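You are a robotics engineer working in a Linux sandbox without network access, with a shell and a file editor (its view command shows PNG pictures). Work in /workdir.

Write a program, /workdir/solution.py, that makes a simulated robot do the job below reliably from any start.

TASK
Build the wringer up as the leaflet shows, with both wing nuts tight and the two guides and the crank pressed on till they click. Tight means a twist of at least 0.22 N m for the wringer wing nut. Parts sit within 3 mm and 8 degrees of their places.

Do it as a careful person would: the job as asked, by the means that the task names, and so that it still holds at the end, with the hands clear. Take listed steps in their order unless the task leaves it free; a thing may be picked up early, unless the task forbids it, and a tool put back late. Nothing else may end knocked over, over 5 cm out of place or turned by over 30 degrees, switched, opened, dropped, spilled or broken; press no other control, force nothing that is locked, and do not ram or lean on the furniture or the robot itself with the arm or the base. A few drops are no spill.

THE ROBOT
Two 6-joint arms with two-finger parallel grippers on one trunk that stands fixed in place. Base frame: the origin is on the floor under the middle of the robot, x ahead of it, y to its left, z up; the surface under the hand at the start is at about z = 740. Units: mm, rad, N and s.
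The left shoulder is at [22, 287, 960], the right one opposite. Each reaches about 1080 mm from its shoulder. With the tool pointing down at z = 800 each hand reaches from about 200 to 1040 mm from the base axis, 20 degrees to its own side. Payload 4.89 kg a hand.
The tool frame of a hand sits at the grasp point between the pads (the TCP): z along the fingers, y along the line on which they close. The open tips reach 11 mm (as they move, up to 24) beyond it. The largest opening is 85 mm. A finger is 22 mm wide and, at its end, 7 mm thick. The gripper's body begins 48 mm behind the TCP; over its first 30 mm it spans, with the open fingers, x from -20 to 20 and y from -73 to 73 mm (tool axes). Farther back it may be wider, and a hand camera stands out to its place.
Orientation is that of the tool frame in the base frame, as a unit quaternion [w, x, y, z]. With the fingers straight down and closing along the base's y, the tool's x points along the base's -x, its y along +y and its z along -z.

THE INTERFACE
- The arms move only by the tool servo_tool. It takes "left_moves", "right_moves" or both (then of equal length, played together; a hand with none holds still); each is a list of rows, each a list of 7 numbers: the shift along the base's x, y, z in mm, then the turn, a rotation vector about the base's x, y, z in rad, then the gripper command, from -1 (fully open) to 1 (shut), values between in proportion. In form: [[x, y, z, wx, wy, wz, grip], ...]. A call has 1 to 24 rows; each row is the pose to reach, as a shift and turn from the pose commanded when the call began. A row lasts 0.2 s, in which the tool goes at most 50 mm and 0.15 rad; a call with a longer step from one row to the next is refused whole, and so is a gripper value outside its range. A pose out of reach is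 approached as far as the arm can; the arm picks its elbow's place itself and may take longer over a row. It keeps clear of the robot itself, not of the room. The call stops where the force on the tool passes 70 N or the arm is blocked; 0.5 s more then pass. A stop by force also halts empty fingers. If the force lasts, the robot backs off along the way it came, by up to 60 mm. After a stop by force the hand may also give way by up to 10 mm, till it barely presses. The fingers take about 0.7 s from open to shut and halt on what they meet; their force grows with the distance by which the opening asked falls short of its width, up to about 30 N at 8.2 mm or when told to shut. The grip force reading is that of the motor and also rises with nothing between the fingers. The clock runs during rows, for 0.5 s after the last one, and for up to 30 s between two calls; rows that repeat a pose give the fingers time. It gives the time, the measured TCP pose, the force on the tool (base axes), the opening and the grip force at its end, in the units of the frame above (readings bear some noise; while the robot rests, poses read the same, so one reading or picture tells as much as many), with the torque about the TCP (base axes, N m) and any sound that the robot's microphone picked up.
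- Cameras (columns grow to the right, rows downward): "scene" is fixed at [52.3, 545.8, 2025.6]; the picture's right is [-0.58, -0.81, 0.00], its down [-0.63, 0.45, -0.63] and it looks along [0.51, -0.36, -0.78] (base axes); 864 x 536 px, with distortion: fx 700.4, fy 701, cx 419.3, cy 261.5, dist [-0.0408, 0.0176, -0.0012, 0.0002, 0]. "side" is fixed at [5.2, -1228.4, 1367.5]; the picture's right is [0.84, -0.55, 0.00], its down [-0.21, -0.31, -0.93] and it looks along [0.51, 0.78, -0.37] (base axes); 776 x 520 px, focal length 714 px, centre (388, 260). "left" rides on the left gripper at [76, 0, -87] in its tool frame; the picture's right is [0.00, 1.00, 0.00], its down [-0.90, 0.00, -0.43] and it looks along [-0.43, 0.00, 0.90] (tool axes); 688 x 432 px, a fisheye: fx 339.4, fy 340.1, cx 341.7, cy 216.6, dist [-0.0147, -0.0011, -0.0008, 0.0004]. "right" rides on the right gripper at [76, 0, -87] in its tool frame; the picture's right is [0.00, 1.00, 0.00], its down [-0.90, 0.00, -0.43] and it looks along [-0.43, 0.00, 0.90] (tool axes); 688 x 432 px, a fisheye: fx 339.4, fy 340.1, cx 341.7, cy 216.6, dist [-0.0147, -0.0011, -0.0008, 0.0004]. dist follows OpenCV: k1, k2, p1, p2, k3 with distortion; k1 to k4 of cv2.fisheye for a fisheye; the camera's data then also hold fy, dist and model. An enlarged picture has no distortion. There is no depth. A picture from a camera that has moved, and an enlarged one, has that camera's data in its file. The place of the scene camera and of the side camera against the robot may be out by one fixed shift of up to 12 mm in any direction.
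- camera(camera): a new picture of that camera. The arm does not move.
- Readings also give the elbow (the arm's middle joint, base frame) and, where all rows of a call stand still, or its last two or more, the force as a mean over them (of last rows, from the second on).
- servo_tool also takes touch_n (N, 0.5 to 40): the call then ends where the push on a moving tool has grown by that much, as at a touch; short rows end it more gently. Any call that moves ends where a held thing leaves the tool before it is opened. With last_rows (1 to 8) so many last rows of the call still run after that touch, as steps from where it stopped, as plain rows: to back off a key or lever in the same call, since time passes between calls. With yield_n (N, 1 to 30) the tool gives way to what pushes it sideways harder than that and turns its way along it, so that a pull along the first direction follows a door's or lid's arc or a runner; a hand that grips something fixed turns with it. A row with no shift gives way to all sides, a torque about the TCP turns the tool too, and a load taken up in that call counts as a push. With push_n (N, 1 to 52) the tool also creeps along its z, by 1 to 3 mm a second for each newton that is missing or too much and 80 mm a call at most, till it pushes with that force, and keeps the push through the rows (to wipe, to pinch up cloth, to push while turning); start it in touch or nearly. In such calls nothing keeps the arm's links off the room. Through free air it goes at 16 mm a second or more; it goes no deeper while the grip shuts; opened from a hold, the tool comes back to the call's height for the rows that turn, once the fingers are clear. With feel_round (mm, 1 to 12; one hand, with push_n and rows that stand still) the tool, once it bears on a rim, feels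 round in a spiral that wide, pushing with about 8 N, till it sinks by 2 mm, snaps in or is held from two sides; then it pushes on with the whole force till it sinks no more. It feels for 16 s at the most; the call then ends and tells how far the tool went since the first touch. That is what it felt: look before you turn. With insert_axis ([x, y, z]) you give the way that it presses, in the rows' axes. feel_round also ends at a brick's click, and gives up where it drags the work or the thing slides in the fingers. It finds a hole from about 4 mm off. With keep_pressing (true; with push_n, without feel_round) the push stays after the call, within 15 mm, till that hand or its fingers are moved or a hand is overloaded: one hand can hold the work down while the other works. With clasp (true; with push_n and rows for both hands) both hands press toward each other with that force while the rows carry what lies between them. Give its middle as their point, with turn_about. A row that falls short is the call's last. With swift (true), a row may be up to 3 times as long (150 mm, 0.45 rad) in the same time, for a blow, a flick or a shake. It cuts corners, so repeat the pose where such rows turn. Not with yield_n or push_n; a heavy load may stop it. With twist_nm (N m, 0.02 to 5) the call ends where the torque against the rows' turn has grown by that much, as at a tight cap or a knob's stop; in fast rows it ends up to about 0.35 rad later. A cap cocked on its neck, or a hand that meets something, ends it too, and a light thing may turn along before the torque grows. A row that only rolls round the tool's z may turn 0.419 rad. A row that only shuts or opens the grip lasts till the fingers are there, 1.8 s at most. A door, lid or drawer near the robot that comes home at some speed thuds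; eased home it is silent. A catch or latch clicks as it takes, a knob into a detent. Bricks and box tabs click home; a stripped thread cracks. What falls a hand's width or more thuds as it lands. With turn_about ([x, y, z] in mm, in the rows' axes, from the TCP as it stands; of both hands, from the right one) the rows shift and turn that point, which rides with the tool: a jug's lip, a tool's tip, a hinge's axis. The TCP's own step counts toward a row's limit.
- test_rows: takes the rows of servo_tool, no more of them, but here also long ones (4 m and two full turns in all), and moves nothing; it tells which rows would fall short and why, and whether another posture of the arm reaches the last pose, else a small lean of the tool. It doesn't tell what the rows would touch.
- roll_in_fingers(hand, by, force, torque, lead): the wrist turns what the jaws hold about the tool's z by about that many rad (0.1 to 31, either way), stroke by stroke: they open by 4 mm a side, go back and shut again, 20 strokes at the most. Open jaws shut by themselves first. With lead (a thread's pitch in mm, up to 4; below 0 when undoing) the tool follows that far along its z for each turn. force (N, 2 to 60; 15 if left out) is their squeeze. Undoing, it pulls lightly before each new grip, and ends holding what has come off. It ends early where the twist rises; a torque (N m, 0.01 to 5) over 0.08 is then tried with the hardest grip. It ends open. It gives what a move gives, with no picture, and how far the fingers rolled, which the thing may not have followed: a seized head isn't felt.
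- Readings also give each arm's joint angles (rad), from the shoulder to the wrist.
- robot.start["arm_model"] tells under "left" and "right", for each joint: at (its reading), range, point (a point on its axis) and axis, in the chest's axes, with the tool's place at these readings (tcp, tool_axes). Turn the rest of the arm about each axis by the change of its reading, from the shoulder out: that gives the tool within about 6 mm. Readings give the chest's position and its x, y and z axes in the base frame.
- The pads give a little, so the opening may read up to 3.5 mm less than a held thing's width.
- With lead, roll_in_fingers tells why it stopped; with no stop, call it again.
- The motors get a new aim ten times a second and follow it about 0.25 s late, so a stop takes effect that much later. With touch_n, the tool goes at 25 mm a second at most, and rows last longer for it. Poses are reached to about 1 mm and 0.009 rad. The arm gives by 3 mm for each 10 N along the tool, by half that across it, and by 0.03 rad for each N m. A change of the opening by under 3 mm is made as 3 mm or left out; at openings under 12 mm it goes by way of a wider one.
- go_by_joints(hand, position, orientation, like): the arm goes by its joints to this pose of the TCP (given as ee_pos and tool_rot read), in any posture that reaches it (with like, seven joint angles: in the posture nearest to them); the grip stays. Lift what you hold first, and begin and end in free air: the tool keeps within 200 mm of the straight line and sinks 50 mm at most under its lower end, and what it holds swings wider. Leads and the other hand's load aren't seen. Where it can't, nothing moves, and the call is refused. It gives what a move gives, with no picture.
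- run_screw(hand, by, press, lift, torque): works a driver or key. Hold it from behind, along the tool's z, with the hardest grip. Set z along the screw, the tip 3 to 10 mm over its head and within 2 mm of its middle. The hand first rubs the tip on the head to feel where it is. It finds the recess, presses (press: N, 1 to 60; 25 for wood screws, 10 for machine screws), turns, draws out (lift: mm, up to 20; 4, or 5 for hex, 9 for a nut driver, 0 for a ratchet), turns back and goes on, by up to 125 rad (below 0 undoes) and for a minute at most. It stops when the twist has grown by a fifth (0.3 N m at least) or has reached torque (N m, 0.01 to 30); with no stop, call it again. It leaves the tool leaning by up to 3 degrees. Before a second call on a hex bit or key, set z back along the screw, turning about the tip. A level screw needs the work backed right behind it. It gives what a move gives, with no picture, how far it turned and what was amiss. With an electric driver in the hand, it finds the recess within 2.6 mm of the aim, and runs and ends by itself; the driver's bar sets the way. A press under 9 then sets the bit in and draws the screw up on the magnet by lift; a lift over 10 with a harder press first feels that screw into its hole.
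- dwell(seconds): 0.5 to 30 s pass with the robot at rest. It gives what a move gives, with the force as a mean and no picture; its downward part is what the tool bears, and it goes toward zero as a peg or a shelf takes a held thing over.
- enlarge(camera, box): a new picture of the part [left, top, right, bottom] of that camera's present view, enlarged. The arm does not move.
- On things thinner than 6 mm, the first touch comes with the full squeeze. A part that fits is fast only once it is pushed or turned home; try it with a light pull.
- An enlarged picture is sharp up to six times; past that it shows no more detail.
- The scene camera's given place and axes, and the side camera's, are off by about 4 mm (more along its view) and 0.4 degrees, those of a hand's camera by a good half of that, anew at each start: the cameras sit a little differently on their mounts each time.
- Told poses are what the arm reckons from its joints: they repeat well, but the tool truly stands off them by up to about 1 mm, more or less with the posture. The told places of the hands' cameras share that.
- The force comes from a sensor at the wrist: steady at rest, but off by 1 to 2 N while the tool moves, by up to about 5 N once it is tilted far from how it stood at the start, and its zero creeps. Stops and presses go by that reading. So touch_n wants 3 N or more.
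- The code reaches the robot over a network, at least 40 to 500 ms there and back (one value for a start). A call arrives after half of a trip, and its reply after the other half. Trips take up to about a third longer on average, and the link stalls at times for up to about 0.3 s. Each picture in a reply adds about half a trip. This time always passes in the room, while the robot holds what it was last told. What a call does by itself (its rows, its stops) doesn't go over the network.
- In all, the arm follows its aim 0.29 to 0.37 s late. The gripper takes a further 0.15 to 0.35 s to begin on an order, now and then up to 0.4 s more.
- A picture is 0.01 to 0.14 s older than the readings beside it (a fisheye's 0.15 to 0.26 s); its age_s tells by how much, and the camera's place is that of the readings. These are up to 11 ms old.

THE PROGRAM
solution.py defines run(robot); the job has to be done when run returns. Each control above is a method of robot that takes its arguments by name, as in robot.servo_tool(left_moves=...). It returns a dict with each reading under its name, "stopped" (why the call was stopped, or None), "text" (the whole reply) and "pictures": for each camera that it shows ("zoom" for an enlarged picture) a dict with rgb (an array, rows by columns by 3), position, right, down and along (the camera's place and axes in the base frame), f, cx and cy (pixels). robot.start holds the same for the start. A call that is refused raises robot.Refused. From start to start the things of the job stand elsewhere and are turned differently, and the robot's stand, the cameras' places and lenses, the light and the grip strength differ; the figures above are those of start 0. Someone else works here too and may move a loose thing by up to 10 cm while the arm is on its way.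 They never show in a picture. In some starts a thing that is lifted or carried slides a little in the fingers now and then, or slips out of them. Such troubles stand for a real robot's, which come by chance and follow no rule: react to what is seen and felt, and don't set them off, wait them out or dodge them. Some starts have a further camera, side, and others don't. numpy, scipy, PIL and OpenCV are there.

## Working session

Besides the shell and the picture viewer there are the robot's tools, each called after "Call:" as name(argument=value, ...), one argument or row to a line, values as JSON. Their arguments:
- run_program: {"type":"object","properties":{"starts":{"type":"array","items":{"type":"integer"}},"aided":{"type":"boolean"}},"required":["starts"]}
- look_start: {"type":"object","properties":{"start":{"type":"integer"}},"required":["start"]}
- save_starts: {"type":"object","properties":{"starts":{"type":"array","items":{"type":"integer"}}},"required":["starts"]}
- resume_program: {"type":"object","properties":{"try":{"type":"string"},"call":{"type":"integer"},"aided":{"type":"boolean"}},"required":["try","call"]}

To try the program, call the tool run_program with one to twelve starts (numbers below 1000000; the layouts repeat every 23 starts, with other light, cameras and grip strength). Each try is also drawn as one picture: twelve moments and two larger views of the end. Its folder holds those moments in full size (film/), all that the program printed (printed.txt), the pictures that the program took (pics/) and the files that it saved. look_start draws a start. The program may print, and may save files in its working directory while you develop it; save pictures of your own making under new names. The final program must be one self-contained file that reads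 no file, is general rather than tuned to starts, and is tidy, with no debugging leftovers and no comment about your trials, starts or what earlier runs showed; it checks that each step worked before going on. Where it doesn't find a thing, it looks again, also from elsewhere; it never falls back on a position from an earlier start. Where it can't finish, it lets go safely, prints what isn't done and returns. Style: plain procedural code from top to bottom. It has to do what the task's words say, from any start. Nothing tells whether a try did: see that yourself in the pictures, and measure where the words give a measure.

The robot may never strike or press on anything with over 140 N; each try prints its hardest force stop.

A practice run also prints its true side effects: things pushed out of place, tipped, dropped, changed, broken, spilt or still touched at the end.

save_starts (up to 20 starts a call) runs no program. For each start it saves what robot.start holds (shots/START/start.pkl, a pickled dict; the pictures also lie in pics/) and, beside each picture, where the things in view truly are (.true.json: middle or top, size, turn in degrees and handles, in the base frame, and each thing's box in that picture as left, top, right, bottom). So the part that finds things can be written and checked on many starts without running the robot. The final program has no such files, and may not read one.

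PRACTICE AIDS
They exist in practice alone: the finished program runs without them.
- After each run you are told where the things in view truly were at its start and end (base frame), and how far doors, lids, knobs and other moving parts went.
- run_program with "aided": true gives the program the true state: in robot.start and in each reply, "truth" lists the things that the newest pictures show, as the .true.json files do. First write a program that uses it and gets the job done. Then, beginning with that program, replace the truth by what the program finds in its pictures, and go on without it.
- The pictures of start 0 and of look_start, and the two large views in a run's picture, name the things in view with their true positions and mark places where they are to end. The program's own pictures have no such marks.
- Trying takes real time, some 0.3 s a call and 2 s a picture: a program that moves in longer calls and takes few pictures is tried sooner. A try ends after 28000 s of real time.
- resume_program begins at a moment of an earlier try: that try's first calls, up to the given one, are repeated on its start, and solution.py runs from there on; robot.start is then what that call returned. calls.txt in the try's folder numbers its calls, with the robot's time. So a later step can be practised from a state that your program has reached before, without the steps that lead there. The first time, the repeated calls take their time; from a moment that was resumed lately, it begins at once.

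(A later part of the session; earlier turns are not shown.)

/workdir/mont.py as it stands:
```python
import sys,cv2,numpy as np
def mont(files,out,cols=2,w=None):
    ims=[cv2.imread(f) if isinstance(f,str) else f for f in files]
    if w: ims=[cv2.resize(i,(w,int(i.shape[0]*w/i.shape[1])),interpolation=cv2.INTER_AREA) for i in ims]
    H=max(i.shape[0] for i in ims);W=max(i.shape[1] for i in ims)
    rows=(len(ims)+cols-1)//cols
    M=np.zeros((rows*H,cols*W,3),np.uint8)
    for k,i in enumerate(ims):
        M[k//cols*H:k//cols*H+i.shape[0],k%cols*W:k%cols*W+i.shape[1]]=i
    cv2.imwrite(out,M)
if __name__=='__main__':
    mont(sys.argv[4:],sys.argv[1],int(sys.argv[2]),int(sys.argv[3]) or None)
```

```bash
cd /workdir; cat dev/src/07_plan.py dev/src/08_handle.py dev/src/09_fit.py dev/src/10_run.py
```

```text
# ---------------------------------------------------------------- holds, and the way to a good one

def holds(rest, yaw, width, points, depth, tilts, fits=False, cost=0.0):
    """Holds on a part that lies as in rest. The jaws close along y turned by yaw, the fingers lean
    by each tilt and reach that deep below each point. With fits, the part can be fitted from them."""
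    found = []
    for (k, point), tilt, flip in product(enumerate(points), {s * t for t in tilts for s in SIDES}, (0, 180)):
        lean = np.sin(np.radians(tilt))
        tool = (shift(*point) @ inv(rest) @ turn("z", yaw) @ shift(8.8 * lean, 0, 11 * abs(lean) - depth)
                @ turn("y", -tilt) @ turn("z", flip) @ DOWN @ shift(z=-tip(width)))
        found.append(Record(tool=tool, width=width, fits=fits, cost=cost + 0.2 * (k > 0) + (tilt / 60) ** 2))
    return found


def block_holds(top, depth):
    return (holds(UPRIGHT, 90, 31.4, [(0, y, top) for y in (0, -11, 11)], depth, (0, 5, 10, 15, 20), True)
            + holds(UPRIGHT, 90, 31.4, [(0, 0, top)], 26, (0, 30, 40, 50), cost=0.2)
            + holds(UPRIGHT, 0, 42.7, [(x, 0, top) for x in (-10, 10)], 26, (0, 20, 30, 40, 50), cost=0.5)
            + holds(ON_SIDE, 90, 31.4, [(0, 21.3, top - 10)], 22, (0, 45), cost=0.5))


def bar_holds(width, aside):
    return holds(UPRIGHT, 0, width, [(x, 0, 12) for x in (0, -aside, aside)], 10.5, (0, 7, 14, 21, 30, 40, 50), True)


LEANS = (0, 15, 30, 45, 53)
ROLLER_HOLDS = holds(ON_SIDE, 90, 40, [(0, 0, z) for z in (0, -15, 15)], 11, (0, 10, 20, 30, 40), True)
HOLDS = {
    "trough": holds(UPRIGHT, 0, 55, [(x, 0, 24) for x in (0, -18, 18)], 19, (0, 7, 14, 21, 30, 45), True),
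    "axle block": block_holds(57, 12),
    "cream roller": ROLLER_HOLDS,
    "red roller": ROLLER_HOLDS,
    "pressure block": block_holds(29.4, 11),
    "spring": (holds(UPRIGHT, 0, 19, [(0, 0, 31)], 19, LEANS, True)
               + holds(ON_SIDE, 90, 19, [(0, 0, 16)], 8, LEANS, cost=0.5)),
    "yoke": bar_holds(28.8, 20),
    "wing nut": (holds(UPRIGHT, 90, 33.6, [(0, 0, 13)], 9, (0, 4, 8), True)
                 + holds(ON_SIDE, 90, 33.6, [(0, 0, 13)], 6.5, LEANS)
                 + holds(ON_SIDE, 0, 18, [(0, 0, 9)], 6.5, LEANS, cost=0.6)),
    "feed board": bar_holds(42, 20),
    "guide": (holds(UPRIGHT, 0, 21.8, [(0, 0, 33)], 29, (0, 10, 20, 30), True)
              + holds(turn("x", 93.5), 90, 21.8, [(0, 0, 13.5)], 8.7, LEANS)
              + holds(turn("x", 93.5), 0, 33, [(0, 0, 16.4)], 8.3, LEANS, cost=0.6)),
    "crank": (holds(ON_SIDE, 90, 23.8, [(0, 0, z) for z in (3, 0)], 7, (0, 15, 25, 35, 45), True)
              + holds(ON_SIDE, 0, 7.4, [(36, 0, 21.1)], 9, LEANS, cost=0.3)
              + holds(inv(ON_SIDE), 0, 7.4, [(36, 0, 21.1)], 9, LEANS, cost=0.3)
              + holds(ON_SIDE, 90, 22, [(65, 0, 54)], 9, LEANS, cost=1)),
}
HOLDS = {kind: [hold for hold in options
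                if gaps(placed_balls(hold.tool, hand_balls(round(hold.width) + 4)), [thing(kind, UPRIGHT)]).min() > 0.7]
         for kind, options in HOLDS.items()}

ROUND = [turn("z", a) for a in range(0, 360, 15)]
SYMMETRIES = {kind: [UPRIGHT, turn("z", 180)] for kind in HOLDS} | {
    "cream roller": ROUND, "red roller": ROUND + [T @ DOWN for T in ROUND], "guide": ROUND,
    "spring": ROUND + [T @ shift(z=31.5) @ DOWN for T in ROUND], "crank": [UPRIGHT]}
JAW_PLAY = 10


def tightness(room, least):
    return np.inf if room < least else 2 * max(0, 1 - (room - least) / 10) ** 2


def table_cost(arm, kind, T, hold, things):
    """How tight it is to pick up or put down a part at T with this hold."""
    tool, opening = T @ hold.tool, hold.width + JAW_PLAY
    balls = arm_balls(arm, tool, opening)
    if (balls[:, 2] - 1.15 * balls[:, 3]).min() < world.table_z or gaps(balls, things).min() < 1.5:
        return np.inf
    load = Record(kind=kind, grip=inv(hold.tool))
    way = way_up(arm, tool, OVER_ALL, load)
    return tightness(min(room_along(arm, way[:2], opening, things), room_along(arm, way[2:], opening, things, load)), 1.5)


def seat_cost(arm, job, T, hold, things):
    """How tight it is to bring a part to T, where it is let go, with this hold."""
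    load = Record(kind=job.kind, grip=inv(hold.tool))
    length = job.entry + 10 - (T[:3, 3] - job.seat[:3, 3]) @ job.out * (job.kind != "spring")
    way = [shift(*job.out * d) @ T @ hold.tool for d in np.linspace(0, length, int(length / 15) + 2)]
    cost = strain(arm, way[-1]) + tightness(room_along(arm, way, hold.width + 6, things), 0.5)
    if cost < np.inf:
        cost += tightness(room_along(arm, way_up(arm, way[-1], OVER_ALL, load), hold.width, things, load), 3)
    return cost


def stages(kind, things):
    """Poses on free spots of the table where a part may be put down, and how cramped they are."""
    (x0, y0), (x1, y1) = world.table
    grid = np.array([(x, y, world.table_z + 5, 0) for x in np.arange(x0 + 70, (x0 + x1) / 2 + 40, 20)
                     for y in np.arange(y0 + 90, y1 - 90, 20)])
    merit = gaps(grid, things, 110) - 0.1 * abs(grid[:, 0] - x0 - 140) - 0.04 * abs(grid[:, 1] - world.frame.pose[1, 3])
    form, found = SHAPES[kind], []
    for _ in range(12):
        spot = grid[merit.argmax()]
        merit[norm(grid - spot, axis=1) < 110] = -np.inf
        for rest, yaws, doubt in RESTS[kind][:1 if "roller" in kind else None]:
            for yaw in yaws[::4 if form.radius > 80 else 2] if doubt < 0.06 else ():
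                T = shift(*spot[:2], world.table_z + 2.5) @ turn("z", yaw) @ rest
                balls = placed_balls(T, form.balls)
                if balls[:, 0].min() > x0 + 15 and (room := gaps(balls, things, 50).min()) > 10:
                    found.append((T, 1 - room / 50 + 100 * doubt + abs(spot[1] - world.frame.pose[1, 3]) / 1000))
    return found


def plan(item, job, things):
    """The first of the easiest series of picks that gets the part to its seat, or None.

    Gives the arm, the hold, the symmetry under which it is taken, the pose to bring the part to,
    whether that is at the seat, and the cost of the whole series.
    """
    options, symmetries = HOLDS[item.kind], SYMMETRIES[item.kind]
    places = [(item.pose, 0)] + job.releases + stages(item.kind, things)
    first_stage = 1 + len(job.releases)
    poses = np.array([T for T, _ in places])[:, None] @ symmetries
    tools = poses[:, :, None] @ [hold.tool for hold in options]
    flat = tools.reshape(-1, 4, 4)
    costs = np.array([strain(arm, flat).reshape(tools.shape[:3]) for arm in world.arms]) + [hold.cost for hold in options]
    lowest = (tools[..., 2, 3] + [tip(hold.width) for hold in options] * tools[..., 2, 2] - 11 * abs(tools[..., 2, 0])
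              - [hold.width / 2 + 12 for hold in options] * abs(tools[..., 2, 1]))
    costs += np.where(lowest > world.table_z, 4 * tools[..., 2, 1] ** 2, np.inf)
    costs[:, 1:first_stage, :, [not hold.fits for hold in options]] = np.inf
    toll = np.array([np.inf] + [extra + 2 * (n >= first_stage) for n, (_, extra) in enumerate(places)][1:])
    links, checked = costs.min(2), set()
    while True:
        onward = np.where(np.arange(len(places)) < first_stage, toll, np.inf)
        for _ in range(4):
            held = (links + onward[:, None]).min(1, keepdims=True)
            onward[first_stage:] = (toll + (links + held).min((0, 2)))[first_stage:]
        total = (links + held)[:, 0].min()
        if total == np.inf:
            return None
        chain, n = [], 0
        while not 0 < n < first_stage:
            a, h = np.unravel_index((links + held)[:, n].argmin(), (2, len(options)))
            chain.append((a, n, costs[a, n, :, h].argmin(), h))
            n = (links[a, :, h] + onward).argmin()
            chain.append((a, n, costs[a, n, :, h].argmin(), h))
        if checked >= set(chain):
            (a, _, s, h), (_, n, t, _) = chain[:2]
            return Record(arm=world.arms[a], hold=options[h], symmetry=symmetries[s], goal=poses[n, t],
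                          last=n < first_stage, cost=total, chain=chain, tools=[tools[c[1:]] for c in chain])
        for a, n, s, h in sorted(set(chain) - checked, key=lambda link: link[1]):
            checked.add((a, n, s, h))
            extra = (seat_cost(world.arms[a], job, poses[n, s], options[h], things) if 0 < n < first_stage
                     else table_cost(world.arms[a], item.kind, poses[n, s], options[h], things))
            costs[a, n, s, h] += extra
            links[a, n, h] = costs[a, n, :, h].min()
            if extra > 0:
                break


def list_jobs():
    """The leaflet's steps: each part's seat, the way out of it, how far out it begins to engage,
    and the poses in which the hand may let go of it."""
    def job(kind, seat, entry, releases=((UPRIGHT, 0),), out=(0, 0, 1)):
        seat = world.frame.pose @ seat
        return Record(kind=kind, seat=seat, entry=entry, out=world.frame.pose[:3, :3] @ out,
                      releases=[(seat @ T, cost) for T, cost in releases])

    across = turn("z", 90)
    fork_top, red_z, yoke_top = SLOT_FLOOR + 57, AXLE_Z + 40, POST_TOP + 12
    return [
        job("trough", shift(z=BASE_TOP) @ across, 6),
        *[job("axle block", shift(0, s * UPRIGHT_Y, SLOT_FLOOR) @ across, POST_TOP - SLOT_FLOOR,
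              [(shift(z=z), z / 12) for z in (0, 6, 12, 20)]) for s in SIDES],
        job("cream roller", shift(z=AXLE_Z) @ ON_SIDE, fork_top + 20 - AXLE_Z),
        job("red roller", shift(z=red_z) @ ON_SIDE, fork_top + 20 - red_z),
        *[job("pressure block", shift(0, s * UPRIGHT_Y, red_z + 6) @ across, POST_TOP - red_z - 6) for s in SIDES],
        *[job("spring", shift(0, s * UPRIGHT_Y, red_z + 35.4), 11.7) for s in SIDES],
        job("yoke", shift(z=POST_TOP) @ across, STUD_TOP - POST_TOP),
        *[job("wing nut", shift(-s * STUD_X, s * UPRIGHT_Y, yoke_top), STUD_TOP - yoke_top,
              [(shift(z=8) @ turn("z", a), 0) for a in range(0, 180, 15)]) for s in SIDES],
        job("feed board", shift(PIN_X, 0, PIN_FOOT) @ across, PIN_TOP - PIN_FOOT,
            [(shift(z=21) @ turn("x", -a), a / 5) for a in (12, 14, 16, 18)]),
        *[job("guide", shift(PIN_X, s * PIN_Y, PIN_FOOT + 12), PIN_TOP - PIN_FOOT - 12) for s in SIDES],
        job("crank", shift(0, 14 - AXLE_END, AXLE_Z) @ ON_SIDE, 14,
            [(turn("z", a), abs(a) / 60) for a in range(-45, 46, 15)], (0, -1, 0))]


# ---------------------------------------------------------------- picking up and putting down

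def measure(arm, item):
    """Measures a loose thing anew, and forgets it if it is no longer there."""
    pic = snap(arm, item, 20)
    T, agree = refine([pic], item, besides(item), ON_TABLE, (6, 4, 3, 2, 1.2, 0.7, 0.5))
    if agree + colour_match(pic, thing(item.kind, T), besides(item))[1] < 1.15:
        score, found = recognise(pic, [item.kind], pixels(pic, middle(item)), 25, besides(item))
        if score < 0.5:
            world.things = besides(item)
            raise Setback(f"the {item.kind} is not where it was")
        T = found.pose
    item.pose = T


def carried(arm):
    return thing(arm.load.kind, arm.tool @ arm.load.grip)


def measure_load(arm):
    """Measures how the load lies in the fingers."""
    pic, found = snap(arm, carried(arm)), []
    for sunk in (0, 4, 8, 13):
        guess = thing(arm.load.kind, shift(z=-sunk) @ carried(arm).pose)
        T, agree = refine([pic], guess, world.things, (5, 1, 5, 0.02, 0.15, 0.02), (4, 3, 2, 2, 1, 0.6, 0.4), arm.tool)
        found.append((agree + colour_match(pic, thing(guess.kind, T), world.things)[1], -sunk, T))
        if agree > 0.75:
            break
    score, _, T = max(found)
    if score < 0.9:
        raise Setback(f"the {arm.load.kind} does not lie in the fingers as it should")
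    arm.load.grip = inv(arm.tool) @ T


def pick(item, step):
    arm, hold, planned = step.arm, step.hold, item.pose
    load = Record(kind=item.kind, grip=inv(hold.tool), width=hold.width)
    travel(arm, raised(arm, planned @ step.symmetry @ hold.tool, 105), hold.width + JAW_PLAY)
    measure(arm, item)
    if norm(between(planned, item.pose) * (1, 1, 1, 50, 50, 50)) > 6:
        raise Setback(f"the {item.kind} lies otherwise than planned for")
    grasp = item.pose @ step.symmetry @ hold.tool
    follow(arm, way_up(arm, grasp, 105)[:0:-1] + [shift(z=3) @ grasp], touch_n=6)
    if norm(between(arm.tool, grasp)[:3]) > 5.5:
        raise Setback(f"the fingers met something on the way to the {item.kind}")
    follow(arm, [grasp], touch_n=5)
    set_jaws(arm, 0)
    if not -5 < arm.opening - hold.width < 2.5:
        set_jaws(arm, hold.width + JAW_PLAY)
        raise Setback(f"the fingers did not get the {item.kind}")
    world.things, arm.load = besides(item), load
    if stopped := follow(arm, way_up(arm, arm.tool, 60, load)[1:], 0.4)["stopped"]:
        raise Setback(stopped)
    measure_load(arm)


def let_go(arm, play=JAW_PLAY):
    """Opens the jaws a little. Gives the thing that they held."""
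    item = carried(arm)
    set_jaws(arm, arm.load.width + play)
    world.things.append(item)
    arm.load = None
    return item


def put(arm, goal):
    """Sets the load down on the table, and sees how it came to lie."""
    travel(arm, raised(arm, goal @ inv(arm.load.grip), 20, arm.load))
    follow(arm, [shift(z=-5) @ goal @ inv(arm.load.grip)], 0.05, touch_n=3)
    item = let_go(arm)
    item.pose = shift(z=-2.5) @ goal
    follow(arm, way_up(arm, arm.tool, 105)[1:], 0.5)
    measure(arm, item)


# ---------------------------------------------------------------- fitting

def sight_frame(arm):
    """By how much the frame, as the hand's camera sees it from here, stands off its noted pose."""
    others = besides(world.frame) + ([carried(arm)] if arm.load else [])
    T, _ = refine([snap(arm)], thing("frame", arm.frame), others, (0.7, 0.7, 0.4, 0.001, 0.001, 0.002), (2, 1.5, 1, 0.6, 0.4))
    return T @ inv(world.frame.pose)


def standoff(job, T):
    """How far a part at T is out of its seat."""
    return (T[:3, 3] - job.seat[:3, 3]) @ job.out


def backed(job, T, distance):
    """T moved along the way out of the seat to that distance from it."""
    return shift(*job.out * (distance - standoff(job, T))) @ T


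def offer(arm, job, goal):
    """Brings the load before its seat and looks at both. Gives the goal as seen from there."""
    travel(arm, backed(job, goal, job.entry + 10) @ inv(arm.load.grip))
    measure_load(arm)
    return sight_frame(arm) @ goal


def slide_in(arm, job, goal):
    """Slides the load to the goal; where it meets a rim, it tries a little to each side."""
    goal = offer(arm, job, goal)
    offsets = [(0, 0)] + [(r * np.cos(a), r * np.sin(a)) for r in (0.9, 1.8) for a in np.arange(0, 6.2, 0.95 / r)]
    for offset in offsets:
        aim = goal @ shift(*offset)
        settle(arm, backed(job, aim, job.entry + 2.5) @ inv(arm.load.grip), 0.3, SHAPES[job.kind].radius)
        follow(arm, [shift(*job.out * -3) @ aim @ inv(arm.load.grip)], touch_n=6)
        if standoff(job, carried(arm).pose) - standoff(job, goal) < 2.5:
            return
    raise Setback(f"the {job.kind} does not go in")


def withdraw(arm, job):
    follow(arm, [shift(*job.out * (job.entry + 10)) @ arm.tool], 0.4)


def lay_in(arm, job, goal):
    slide_in(arm, job, goal)
    let_go(arm, 6).fitted = True
    withdraw(arm, job)


# ---------------------------------------------------------------- the job

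FITTERS = {}


def begin(robot):
    world.robot, world.things, world.surveyed = robot, [], False
    world.table_z, world.table = 740, np.array([[500, -1400], [1150, 1400]])
    world.arms = [Record(name=name, side=side, jaws=-1.0, load=None, parked=False, table_tint=None, camera_error=np.eye(4),
                         base=np.add(robot.start["chest position"], robot.start["arm_model"][name]["point"][0]))
                  for name, side in (("left", 1), ("right", -1))]
    note(robot.start)
    for arm in world.arms:
        shot = robot.start["pictures"][arm.name]
        arm.mount = inv(arm.tool) @ camera_pose(shot)
        arm.lens = Record(f=shot["f"], centre=np.array([shot["cx"], shot["cy"]]), size=np.array(shot["rgb"].shape[1::-1]))


def do(job):
    for _ in range(10):
        try:
            if job.kind in missing():
                search(world.last)
            steps = [(item, step) for item in loose(job.kind) if (step := plan(item, job, besides(item)))]
            if not steps:
                return False
            item, step = min(steps, key=lambda entry: entry[1].cost)
            world.last = middle(item)
            pick(item, step)
            if step.last:
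                FITTERS.get(job.kind, lay_in)(step.arm, job, step.goal)
                return True
            put(step.arm, step.goal)
        except Setback as setback:
            print(setback)
            if any(arm.load for arm in world.arms):
                return False
```

```bash
cd /workdir; cat dev/harness.py dev/mk.py; ls runs/007_start6 runs/007_start6/film; cat runs/007_start6/log.txt | tail -60 | cut -c1-260
```

```text
# ================= development harness
import pickle,json,time,traceback,base64,zlib
np.set_printoptions(precision=2,suppress=True,linewidth=220)
H=Record(n=0,t=0,truth={},log=None,k=0)
def log(*a):
    H.log.write(f'[{H.n} {H.t:.0f}] '+' '.join(str(x) for x in a)+'\n');H.log.flush()
class Spy:
    def __init__(s,r): s.r=r;s.start=r.start;s.Refused=r.Refused
    def __getattr__(s,name):
        def f(**k):
            r=getattr(s.r,name)(**k);H.n+=1;H.t=r.get('time_s',H.t)
            if 'truth' in r and name!='servo_tool': H.truth=r['truth']
            extra=[l for l in r['text'].split('\n') if not l.startswith(('left_','right_','time_s','chest','truth')) and l.strip() and name not in('enlarge','camera')]
            o={a:b for a,b in k.items() if not a.endswith('moves') and a not in('box','camera')}
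            if extra or o:
                h='left' if 'left_moves' in k or k.get('hand')=='left' else 'right'
                log('  ',name[:5],o,r.get(h+'_ee_pos'),'F',r.get(h+'_ft_force'),'M',r.get(h+'_ft_torque'),'w',r.get(h+'_opening'),' | '.join(extra).replace("the force on the tool changed by as much as was asked; the commanded pose now lies on the row's line, as far along as the tool got",'TOUCH')[:300])
            return r
        return f
def mm(v): return np.round(v*np.array([1,1,1,57.3,57.3,57.3]),2)
def draw(pic,items,others,name):
    im=pic.rgb[:,:,::-1].copy()
    for it in items:
        P,uv,n,c=outline(pic,it.kind,inv(pic.eye)@it.pose,[o for o in others if o is not it]+hand_things(pic.tool,pic.opening))
        if len(P)<3: continue
        o,w=find_edges(pic,uv,n,c,np.full(len(P),4.))
        for a,b in zip(uv,w): cv2.circle(im,(int(a[0]*8),int(a[1]*8)),10,(255,255,0) if b>.2 else (0,0,255),-1,cv2.LINE_AA,3)
    cv2.putText(im,f'{H.n} {name}',(5,28),0,.9,(255,255,255),2);cv2.imwrite(f'v{H.n:04d}_{name.split()[0]}.jpg',im)
def wrap(name):
    def deco(g):
        f=globals()[name];globals()[name]=lambda *a,**k:g(f,*a,**k)
    return deco
def true_err(it):
    c=[np.array(t['centre']) for t in H.truth if it.kind.split()[-1] in t['name'] and it.kind.split()[0] in t['name']]
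    return (middle(it)-min(c,key=lambda p:norm(p-middle(it)))).round(1) if c else None
@wrap('picture')
def _(f,arm,shot):
    p=f(arm,shot);p.rgb=shot['rgb'];H.pic=p
    cv2.imwrite(f'r{H.n:04d}.png',shot['rgb'][:,:,::-1])
    pickle.dump((dict(shot,rgb=None),arm,world.things),open(f'r{H.n:04d}.pkl','wb'));return p
@wrap('refine')
def _(f,*a,**k):
    r=f(*a,**k);H.agree=round(r[1],2);return r
@wrap('recognise')
def _(f,pic,kinds,*a):
    s,it=f(pic,kinds,*a);log('recognise',kinds,round(s,2),it and (it.kind,middle(it).round(),true_err(it)));return s,it
@wrap('calibrate')
def _(f,*a):
    r=f(*a);log('cal',mm(between(np.eye(4),r[0])),r[1][:3,3],round(r[2],2),world.table.ravel());return r
@wrap('look_around')
def _(f,arm):
    f(arm);log('missing',missing())
@wrap('measure')
def _(f,arm,it):
    T=it.pose
    try: f(arm,it)
    finally: log('measure',it.kind,H.agree,np.round(colour_match(H.pic,it,besides(it)),2),mm(between(T,it.pose)),'true',true_err(it));draw(H.pic,[it],world.things,'m '+it.kind)
@wrap('measure_load')
def _(f,arm,*a):
    T=arm.load.grip@shift(*SHAPES[arm.load.kind].middle)
    try: return f(arm,*a)
    finally:
        if arm.load: it=carried(arm);log('load',it.kind,H.agree,np.round(colour_match(H.pic,it,world.things),2),mm(between(T,arm.load.grip@shift(*SHAPES[it.kind].middle))),'w',arm.opening,'F',arm.force,'true',true_err(it));draw(H.pic,[it],world.things,'l '+it.kind)
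@wrap('sight_frame')
def _(f,arm):
    E=f(arm);F=E@world.frame.pose;p=arm.tool[:3,3];log('frame',H.agree,(apply(F@inv(arm.frame),p)-p).round(2),mm(between(arm.frame,F))[3:]);draw(H.pic,[thing('frame',F)],besides(world.frame)+([carried(arm)] if arm.load else []),'f');return E
@wrap('pick')
def _(f,it,s):
    log('PICK',it.kind,middle(it).round(),s.arm.name,round(s.cost,1),[posture(world.arms[c[0]],T)[3:].round().tolist() for c,T in zip(s.chain,s.tools)]);f(it,s)
@wrap('let_go')
def _(f,arm,*a):
    it=f(arm,*a);M=inv(arm.frame)@it.pose;log('let go',it.kind,M[:3,3],'tilt',np.degrees(M[:2,2]).round(1));return it
_print=print
def print(*a): log('PRINT',*a);_print(H.n,*a)
def save_state(k):
    pickle.dump({a:b for a,b in vars(world).items() if a!='robot'},open(f'state{k}.pkl','wb'));log('STATE',k,'call',H.n)
def dev_run(robot,jobs,state=None,after=None):
    H.log=open('log.txt','w');robot=Spy(robot);t0=time.time()
    try:
        if state: vars(world).update(pickle.loads(zlib.decompress(base64.b64decode(state))));world.robot=robot;note(robot.start)
        else: begin(robot);survey()
        for k in jobs:
            save_state(k);job=list_jobs()[k];log('=====',k,job.kind)
            if not do(job): print('FAILED',k,job.kind);break
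        save_state(99)
        if after: after()
    except Exception: print(traceback.format_exc()[-1200:])
    print('real',round(time.time()-t0))
#!/usr/bin/env python3
# mk.py JOBS [state.pkl|-] [extra.py]
import sys,glob,base64,zlib
s=''.join(open(f).read() for f in sorted(glob.glob('/workdir/dev/src/*.py')))+'\n'+open('/workdir/dev/harness.py').read()
st=base64.b64encode(zlib.compress(open(sys.argv[2],'rb').read())) if len(sys.argv)>2 and sys.argv[2]!='-' else None
s+='\nafter=None\n'+(open(sys.argv[3]).read() if len(sys.argv)>3 else '')
s+=f'\ndef run(robot): dev_run(robot,{sys.argv[1]},{st!r},after)\n'
compile(s,'s','exec');open('/workdir/solution.py','w').write(s)
runs/007_start6:
calls.txt
film
film.png
log.txt
pics
printed.txt
r0003.pkl
r0003.png
r0005.pkl
r0005.png
r0007.pkl
r0007.png
r0011.pkl
r0011.png
r0013.pkl
r0013.png
r0015.pkl
r0015.png
r0018.pkl
r0018.png
r0020.pkl
r0020.png
r0022.pkl
r0022.png
r0024.pkl
r0024.png
r0026.pkl
r0026.png
r0028.pkl
r0028.png
r0030.pkl
r0030.png
r0032.pkl
r0032.png
r0037.pkl
r0037.png
r0039.pkl
r0039.png
r0041.pkl
r0041.png
r0043.pkl
r0043.png
r0045.pkl
r0045.png
r0047.pkl
r0047.png
r0049.pkl
r0049.png
r0051.pkl
r0051.png
r0056.pkl
r0056.png
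r0057.pkl
r0057.png
r0058.pkl
r0058.png
r0059.pkl
r0059.png
r0060.pkl
r0060.png
r0061.pkl
r0061.png
r0062.pkl
r0062.png
r0063.pkl
r0063.png
r0064.pkl
r0064.png
r0065.pkl
r0065.png
r0066.pkl
r0066.png
r0067.pkl
r0067.png
r0068.pkl
r0068.png
r0069.pkl
r0069.png
r0070.pkl
r0070.png
r0071.pkl
r0071.png
r0075.pkl
r0075.png
r0076.pkl
r0076.png
r0077.pkl
r0077.png
r0078.pkl
r0078.png
r0079.pkl
r0079.png
r0085.pkl
r0085.png
r0086.pkl
r0086.png
r0087.pkl
r0087.png
r0088.pkl
r0088.png
r0089.pkl
r0089.png
r0090.pkl
r0090.png
r0091.pkl
r0091.png
r0092.pkl
r0092.png
r0093.pkl
r0093.png
r0094.pkl
r0094.png
r0095.pkl
r0095.png
r0096.pkl
r0096.png
r0097.pkl
r0097.png
r0098.pkl
r0098.png
r0102.pkl
r0102.png
r0103.pkl
r0103.png
r0104.pkl
r0104.png
r0108.pkl
r0108.png
r0113.pkl
r0113.png
solution.py
state0.pkl
state99.pkl
v0108_m.jpg
v0113_l.jpg

runs/007_start6/film:
00_0s.png
01_13s.png
02_34s.png
03_55s.png
04_66s.png
05_93s.png
06_107s.png
07_132s.png
08_147s.png
09_169s.png
10_202s.png
11_222s.png
[64 135] recognise ['yoke'] 0.98 ('yoke', array([837., 155., 746.]), array([0.8, 0.1, 0. ]))
[65 135] recognise ['crank'] 0.95 ('crank', array([ 858., -401.,  754.]), array([-0.3,  0.5,  0.8]))
[66 135] recognise ['feed board'] 1.0 ('feed board', array([940., 178., 746.]), array([ 1.1, -0.4,  0. ]))
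[67 135] recognise ['pressure block'] 0.4 ('pressure block', array([697.,  91., 761.]), array([ 59.8, 526.6,   0.6]))
[68 135] recognise ['pressure block'] 0.49 ('pressure block', array([685., 298., 761.]), array([ 48. , 733.6,   0.6]))
[69 135] recognise ['pressure block'] 0.51 ('pressure block', array([711.,  60., 761.]), array([ 74.2, 496.1,   0.5]))
[70 135] recognise ['pressure block'] 0 None
[71 135] recognise ['axle block'] 0.47 ('axle block', array([ 979., -371.,  761.]), array([10.8,  1. , -6.7]))
[71 135] missing ['axle block', 'pressure block', 'spring', 'wing nut', 'guide']
[72 150]    servo {} [635.6, 140.2, 1300.3] F [0.7, 0.4, -0.1] M [-0.05, 0.1, -0.05] w 85.1 left joints allow a turn about the tool's z of: [3.316, -2.793]
[73 152]    servo {} [635.6, 140.2, 1300.3] F [0.8, 0.5, 0.0] M [-0.08, 0.11, -0.05] w 85.1 left joints allow a turn about the tool's z of: [3.316, -2.793]
[74 156]    servo {} [634.7, 479.6, 1299.6] F [1.1, 0.2, 0.6] M [-0.02, 0.17, -0.03] w 85.1 left joints allow a turn about the tool's z of: [2.618, -3.316]
[76 156] recognise ['pressure block'] 0.49 ('pressure block', array([688., 304., 761.]), array([ 50.6, 740.2,   0.5]))
[77 156] recognise ['pressure block'] 0.46 ('pressure block', array([703.,  73., 761.]), array([ 66. , 508.9,   0.6]))
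[78 156] recognise ['pressure block'] 0 None
[79 156] recognise ['axle block'] 0.43 ('axle block', array([691., 251., 761.]), array([-276.5,  622.8,   -6.7]))
[79 156] missing ['axle block', 'pressure block', 'spring', 'wing nut', 'guide']
[80 164]    servo {} [472.6, 643.3, 1137.9] F [0.7, 0.6, 0.6] M [-0.08, 0.12, 0.0] w 85.1 left joints allow a turn about the tool's z of: [2.967, -2.967]
[81 169]    servo {} [644.1, -289.4, 1259.9] F [-0.2, -0.4, 0.3] M [0.05, -0.03, 0.02] w 85.1 right joints allow a turn about the tool's z of: [2.793, -3.142]
[82 171]    servo {} [634.3, -140.4, 1299.8] F [0.2, -0.3, 0.2] M [0.05, 0.03, 0.01] w 85.1 right joints allow a turn about the tool's z of: [2.793, -3.316]
[83 172]    servo {} [634.3, -140.2, 1299.7] F [0.3, -0.5, 0.1] M [0.06, 0.04, 0.01] w 85.1 right joints allow a turn about the tool's z of: [2.793, -3.316]
[84 174]    servo {} [635.2, -139.4, 1299.4] F [0.2, -0.5, 0.0] M [0.06, 0.03, 0.02] w 85.1 right joints allow a turn about the tool's z of: [2.793, -3.316]
[86 174] recognise ['pressure block'] 0.53 ('pressure block', array([688.,  56., 761.]), array([ 51.3, 492.4,   0.5]))
[87 174] recognise ['pressure block'] 0.92 ('pressure block', array([ 638., -436.,  761.]), array([ 0.9, -0.2,  0.5]))
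[88 174] recognise ['pressure block'] 0.46 ('pressure block', array([701., 287., 761.]), array([ 64.1, 723.2,   0.6]))
[89 174] recognise ['pressure block'] 0.5 ('pressure block', array([696., 162., 761.]), array([ 58.8, 598.2,   0.6]))
[90 174] recognise ['pressure block'] 0.45 ('pressure block', array([697., 143., 761.]), array([ 60. , 578.6,   0.5]))
[91 174] recognise ['axle block'] 0.41 ('axle block', array([695., 216., 761.]), array([-273.2,  588. ,   -6.7]))
[92 174] recognise ['axle block'] 0.87 ('axle block', array([ 778., -522.,  768.]), array([ 0.9, -0.8,  0.4]))
[93 174] recognise ['axle block'] 0.93 ('axle block', array([ 969., -373.,  768.]), array([ 1.3, -1.4,  0.5]))
[94 174] recognise ['wing nut'] 0.92 ('wing nut', array([ 865., -565.,  748.]), array([ 1.2, -2. , -0.2]))
[95 174] recognise ['spring', 'guide'] 0.99 ('guide', array([ 699., -421.,  751.]), array([ 0.6, -0.3, -0.3]))
[96 174] recognise ['spring', 'guide'] 0.96 ('guide', array([ 936., -499.,  751.]), array([ 1.3, -1.8, -0.4]))
[97 174] recognise ['spring', 'guide'] 0.99 ('spring', array([ 967., -443.,  755.]), array([ 1.7, -1.8, -0.6]))
[98 174] recognise ['spring', 'guide'] 0.99 ('spring', array([ 650., -377.,  755.]), array([ 0.2, -0.1, -0.6]))
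[98 174] missing ['pressure block', 'wing nut']
[99 189]    servo {} [634.3, -480.0, 1300.7] F [-0.2, 0.2, 0.5] M [-0.05, 0.0, 0.0] w 85.1 right joints allow a turn about the tool's z of: [3.316, -2.618]
[100 190]    servo {} [634.5, -480.0, 1300.7] F [-0.1, 0.3, 0.6] M [-0.05, 0.02, 0.0] w 85.1 right joints allow a turn about the tool's z of: [3.316, -2.618]
[101 192]    servo {} [635.5, -480.6, 1299.8] F [-0.2, -0.2, 0.2] M [0.03, 0.0, 0.01] w 85.1 right joints allow a turn about the tool's z of: [3.316, -2.618]
[103 192] recognise ['pressure block'] 0.91 ('pressure block', array([ 776., -678.,  760.]), array([ 1.3, -0.8,  0.5]))
[104 192] recognise ['wing nut'] 0.94 ('wing nut', array([ 700., -619.,  748.]), array([ 0.5,  0.3, -0.2]))
[104 192] missing []
[104 192] STATE 0 call 104
[104 192] ===== 0 trough
[104 192] PICK trough [ 679. -242.  752.] right 0.5 [[0.0, 0.0, 72.0], [0.0, -0.0, 80.0]]
[105 196]    servo {} [635.4, -480.6, 1299.8] F [0.0, -0.4, 0.4] M [0.04, 0.02, 0.01] w 85.1 right joints allow a turn about the tool's z of: [3.316, -2.618]
[106 198]    servo {} [635.4, -480.6, 1299.8] F [-0.3, -0.4, 0.1] M [0.04, -0.02, 0.01] w 65.1 right joints allow a turn about the tool's z of: [3.316, -2.618]
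[107 202]    servo {} [679.1, -242.8, 868.9] F [-0.3, -0.6, 0.0] M [0.08, -0.03, 0.0] w 65.1 right joints allow a turn about the tool's z of: [4.189, -1.745]
[108 202] measure trough 0.95 [1. 1.] [ 0.41  0.06 -0.03 -0.02  0.01  0.16] true [-0.2  0.8 -0.1]
[109 208]    servo {'touch_n': 6} [680.1, -241.6, 769.1] F [0.3, -0.2, -0.1] M [0.03, 0.03, 0.0] w 65.1 right joints allow a turn about the tool's z of: [4.189, -1.745]
[110 209]    servo {'touch_n': 5} [679.7, -242.5, 764.7] F [-0.1, -0.2, 0.0] M [0.03, 0.0, 0.0] w 65.1 right joints allow a turn about the tool's z of: [4.189, -1.745]
[111 212]    servo {} [679.7, -242.4, 764.9] F [-0.1, -0.1, -0.2] M [0.02, -0.01, -0.02] w 54.8 right joints allow a turn about the tool's z of: [4.189, -1.745]
[112 214]    servo {} [679.4, -242.3, 825.6] F [-0.3, 0.1, -1.4] M [-0.01, -0.05, 0.0] w 54.8 right joints allow a turn about the tool's z of: [4.189, -1.745]
[113 214] load trough 0.76 [1.   0.99] [ 0.39  0.73  0.61  0.06  2.58 -0.11] w 54.8 F [-0.3  0.1 -1.4] true [-0.4  0.6 -1.3]
[114 220]    servo {} [851.9, -149.7, 974.6] F [-0.3, -0.5, -1.1] M [0.08, -0.03, 0.0] w 54.8 right joints allow a turn about the tool's z of: [4.363, -1.571]
[115 222]    servo {} [851.9, -149.9, 898.4] F [-0.5, 0.3, -0.4] M [-0.05, -0.07, 0.0] w 0.0 right joints allow a turn about the tool's z of: [4.363, -1.571] | heard: thud | stopped in row 4 (right hand): the held thing left the tool; the commanded pose is now
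[115 222] PRINT stopped in row 4 (right hand): the held thing left the tool; the commanded pose is now the measured one
[115 222] PRINT FAILED 0 trough
[115 222] STATE 99 call 115
[115 222] PRINT real 156
```

View /workdir/runs/007_start6/film.png

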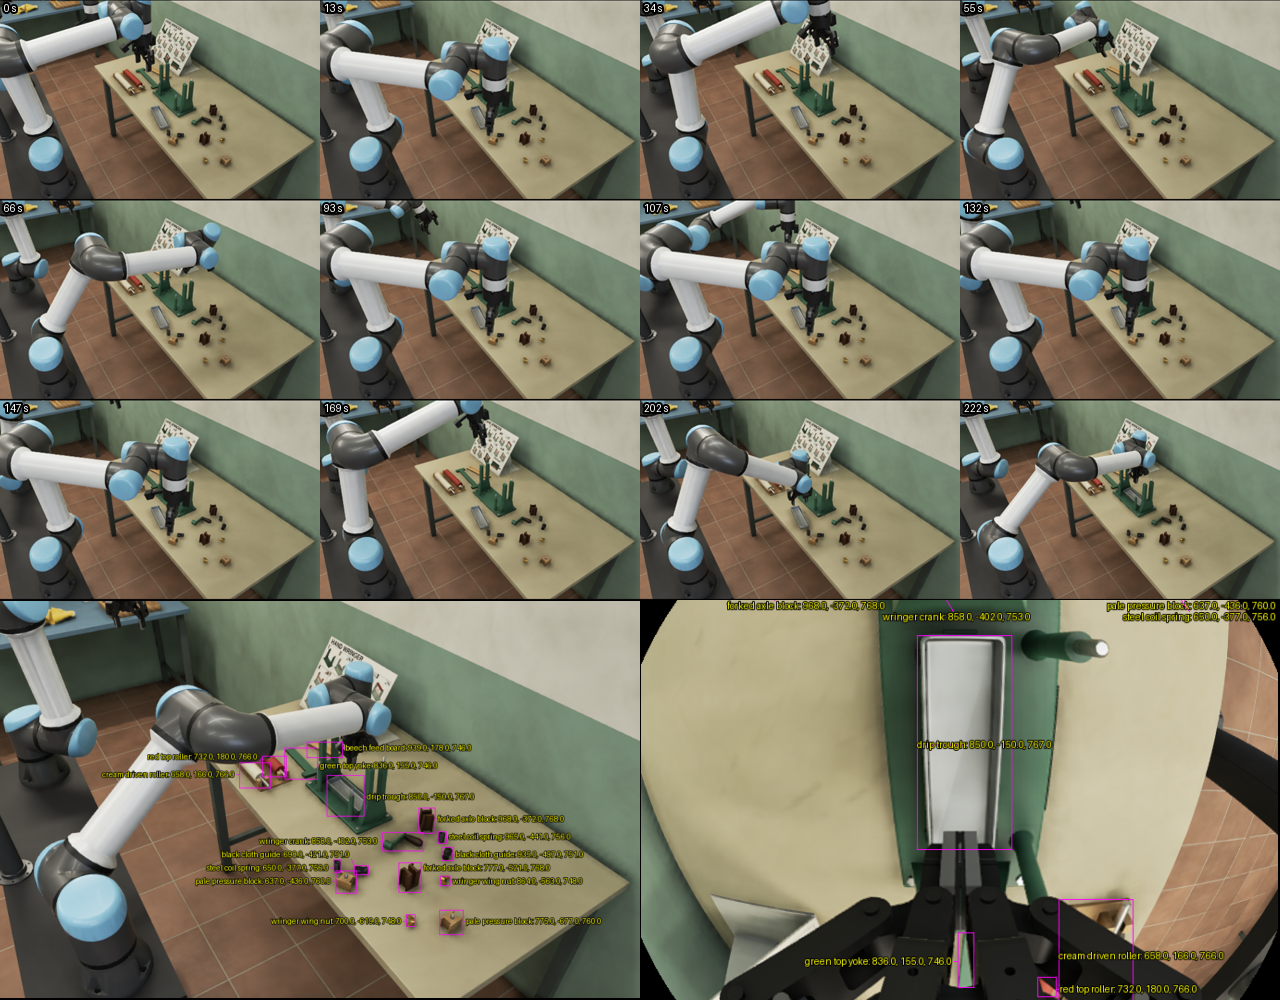

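```bash
cd /workdir; python3 mont.py pics/m1.png 2 688 runs/007_start6/v0108_m.jpg runs/007_start6/v0113_l.jpg; tail -5 runs/007_start6/calls.txt | cut -c1-700; cat runs/007_start6/printed.txt | tail -20
```

```text
111 211.8 s servo_tool
112 214.0 s servo_tool
113 214.3 s enlarge
114 219.8 s servo_tool
115 221.7 s servo_tool
115 stopped in row 4 (right hand): the held thing left the tool; the commanded pose is now the measured one
115 FAILED 0 trough
115 real 156
```

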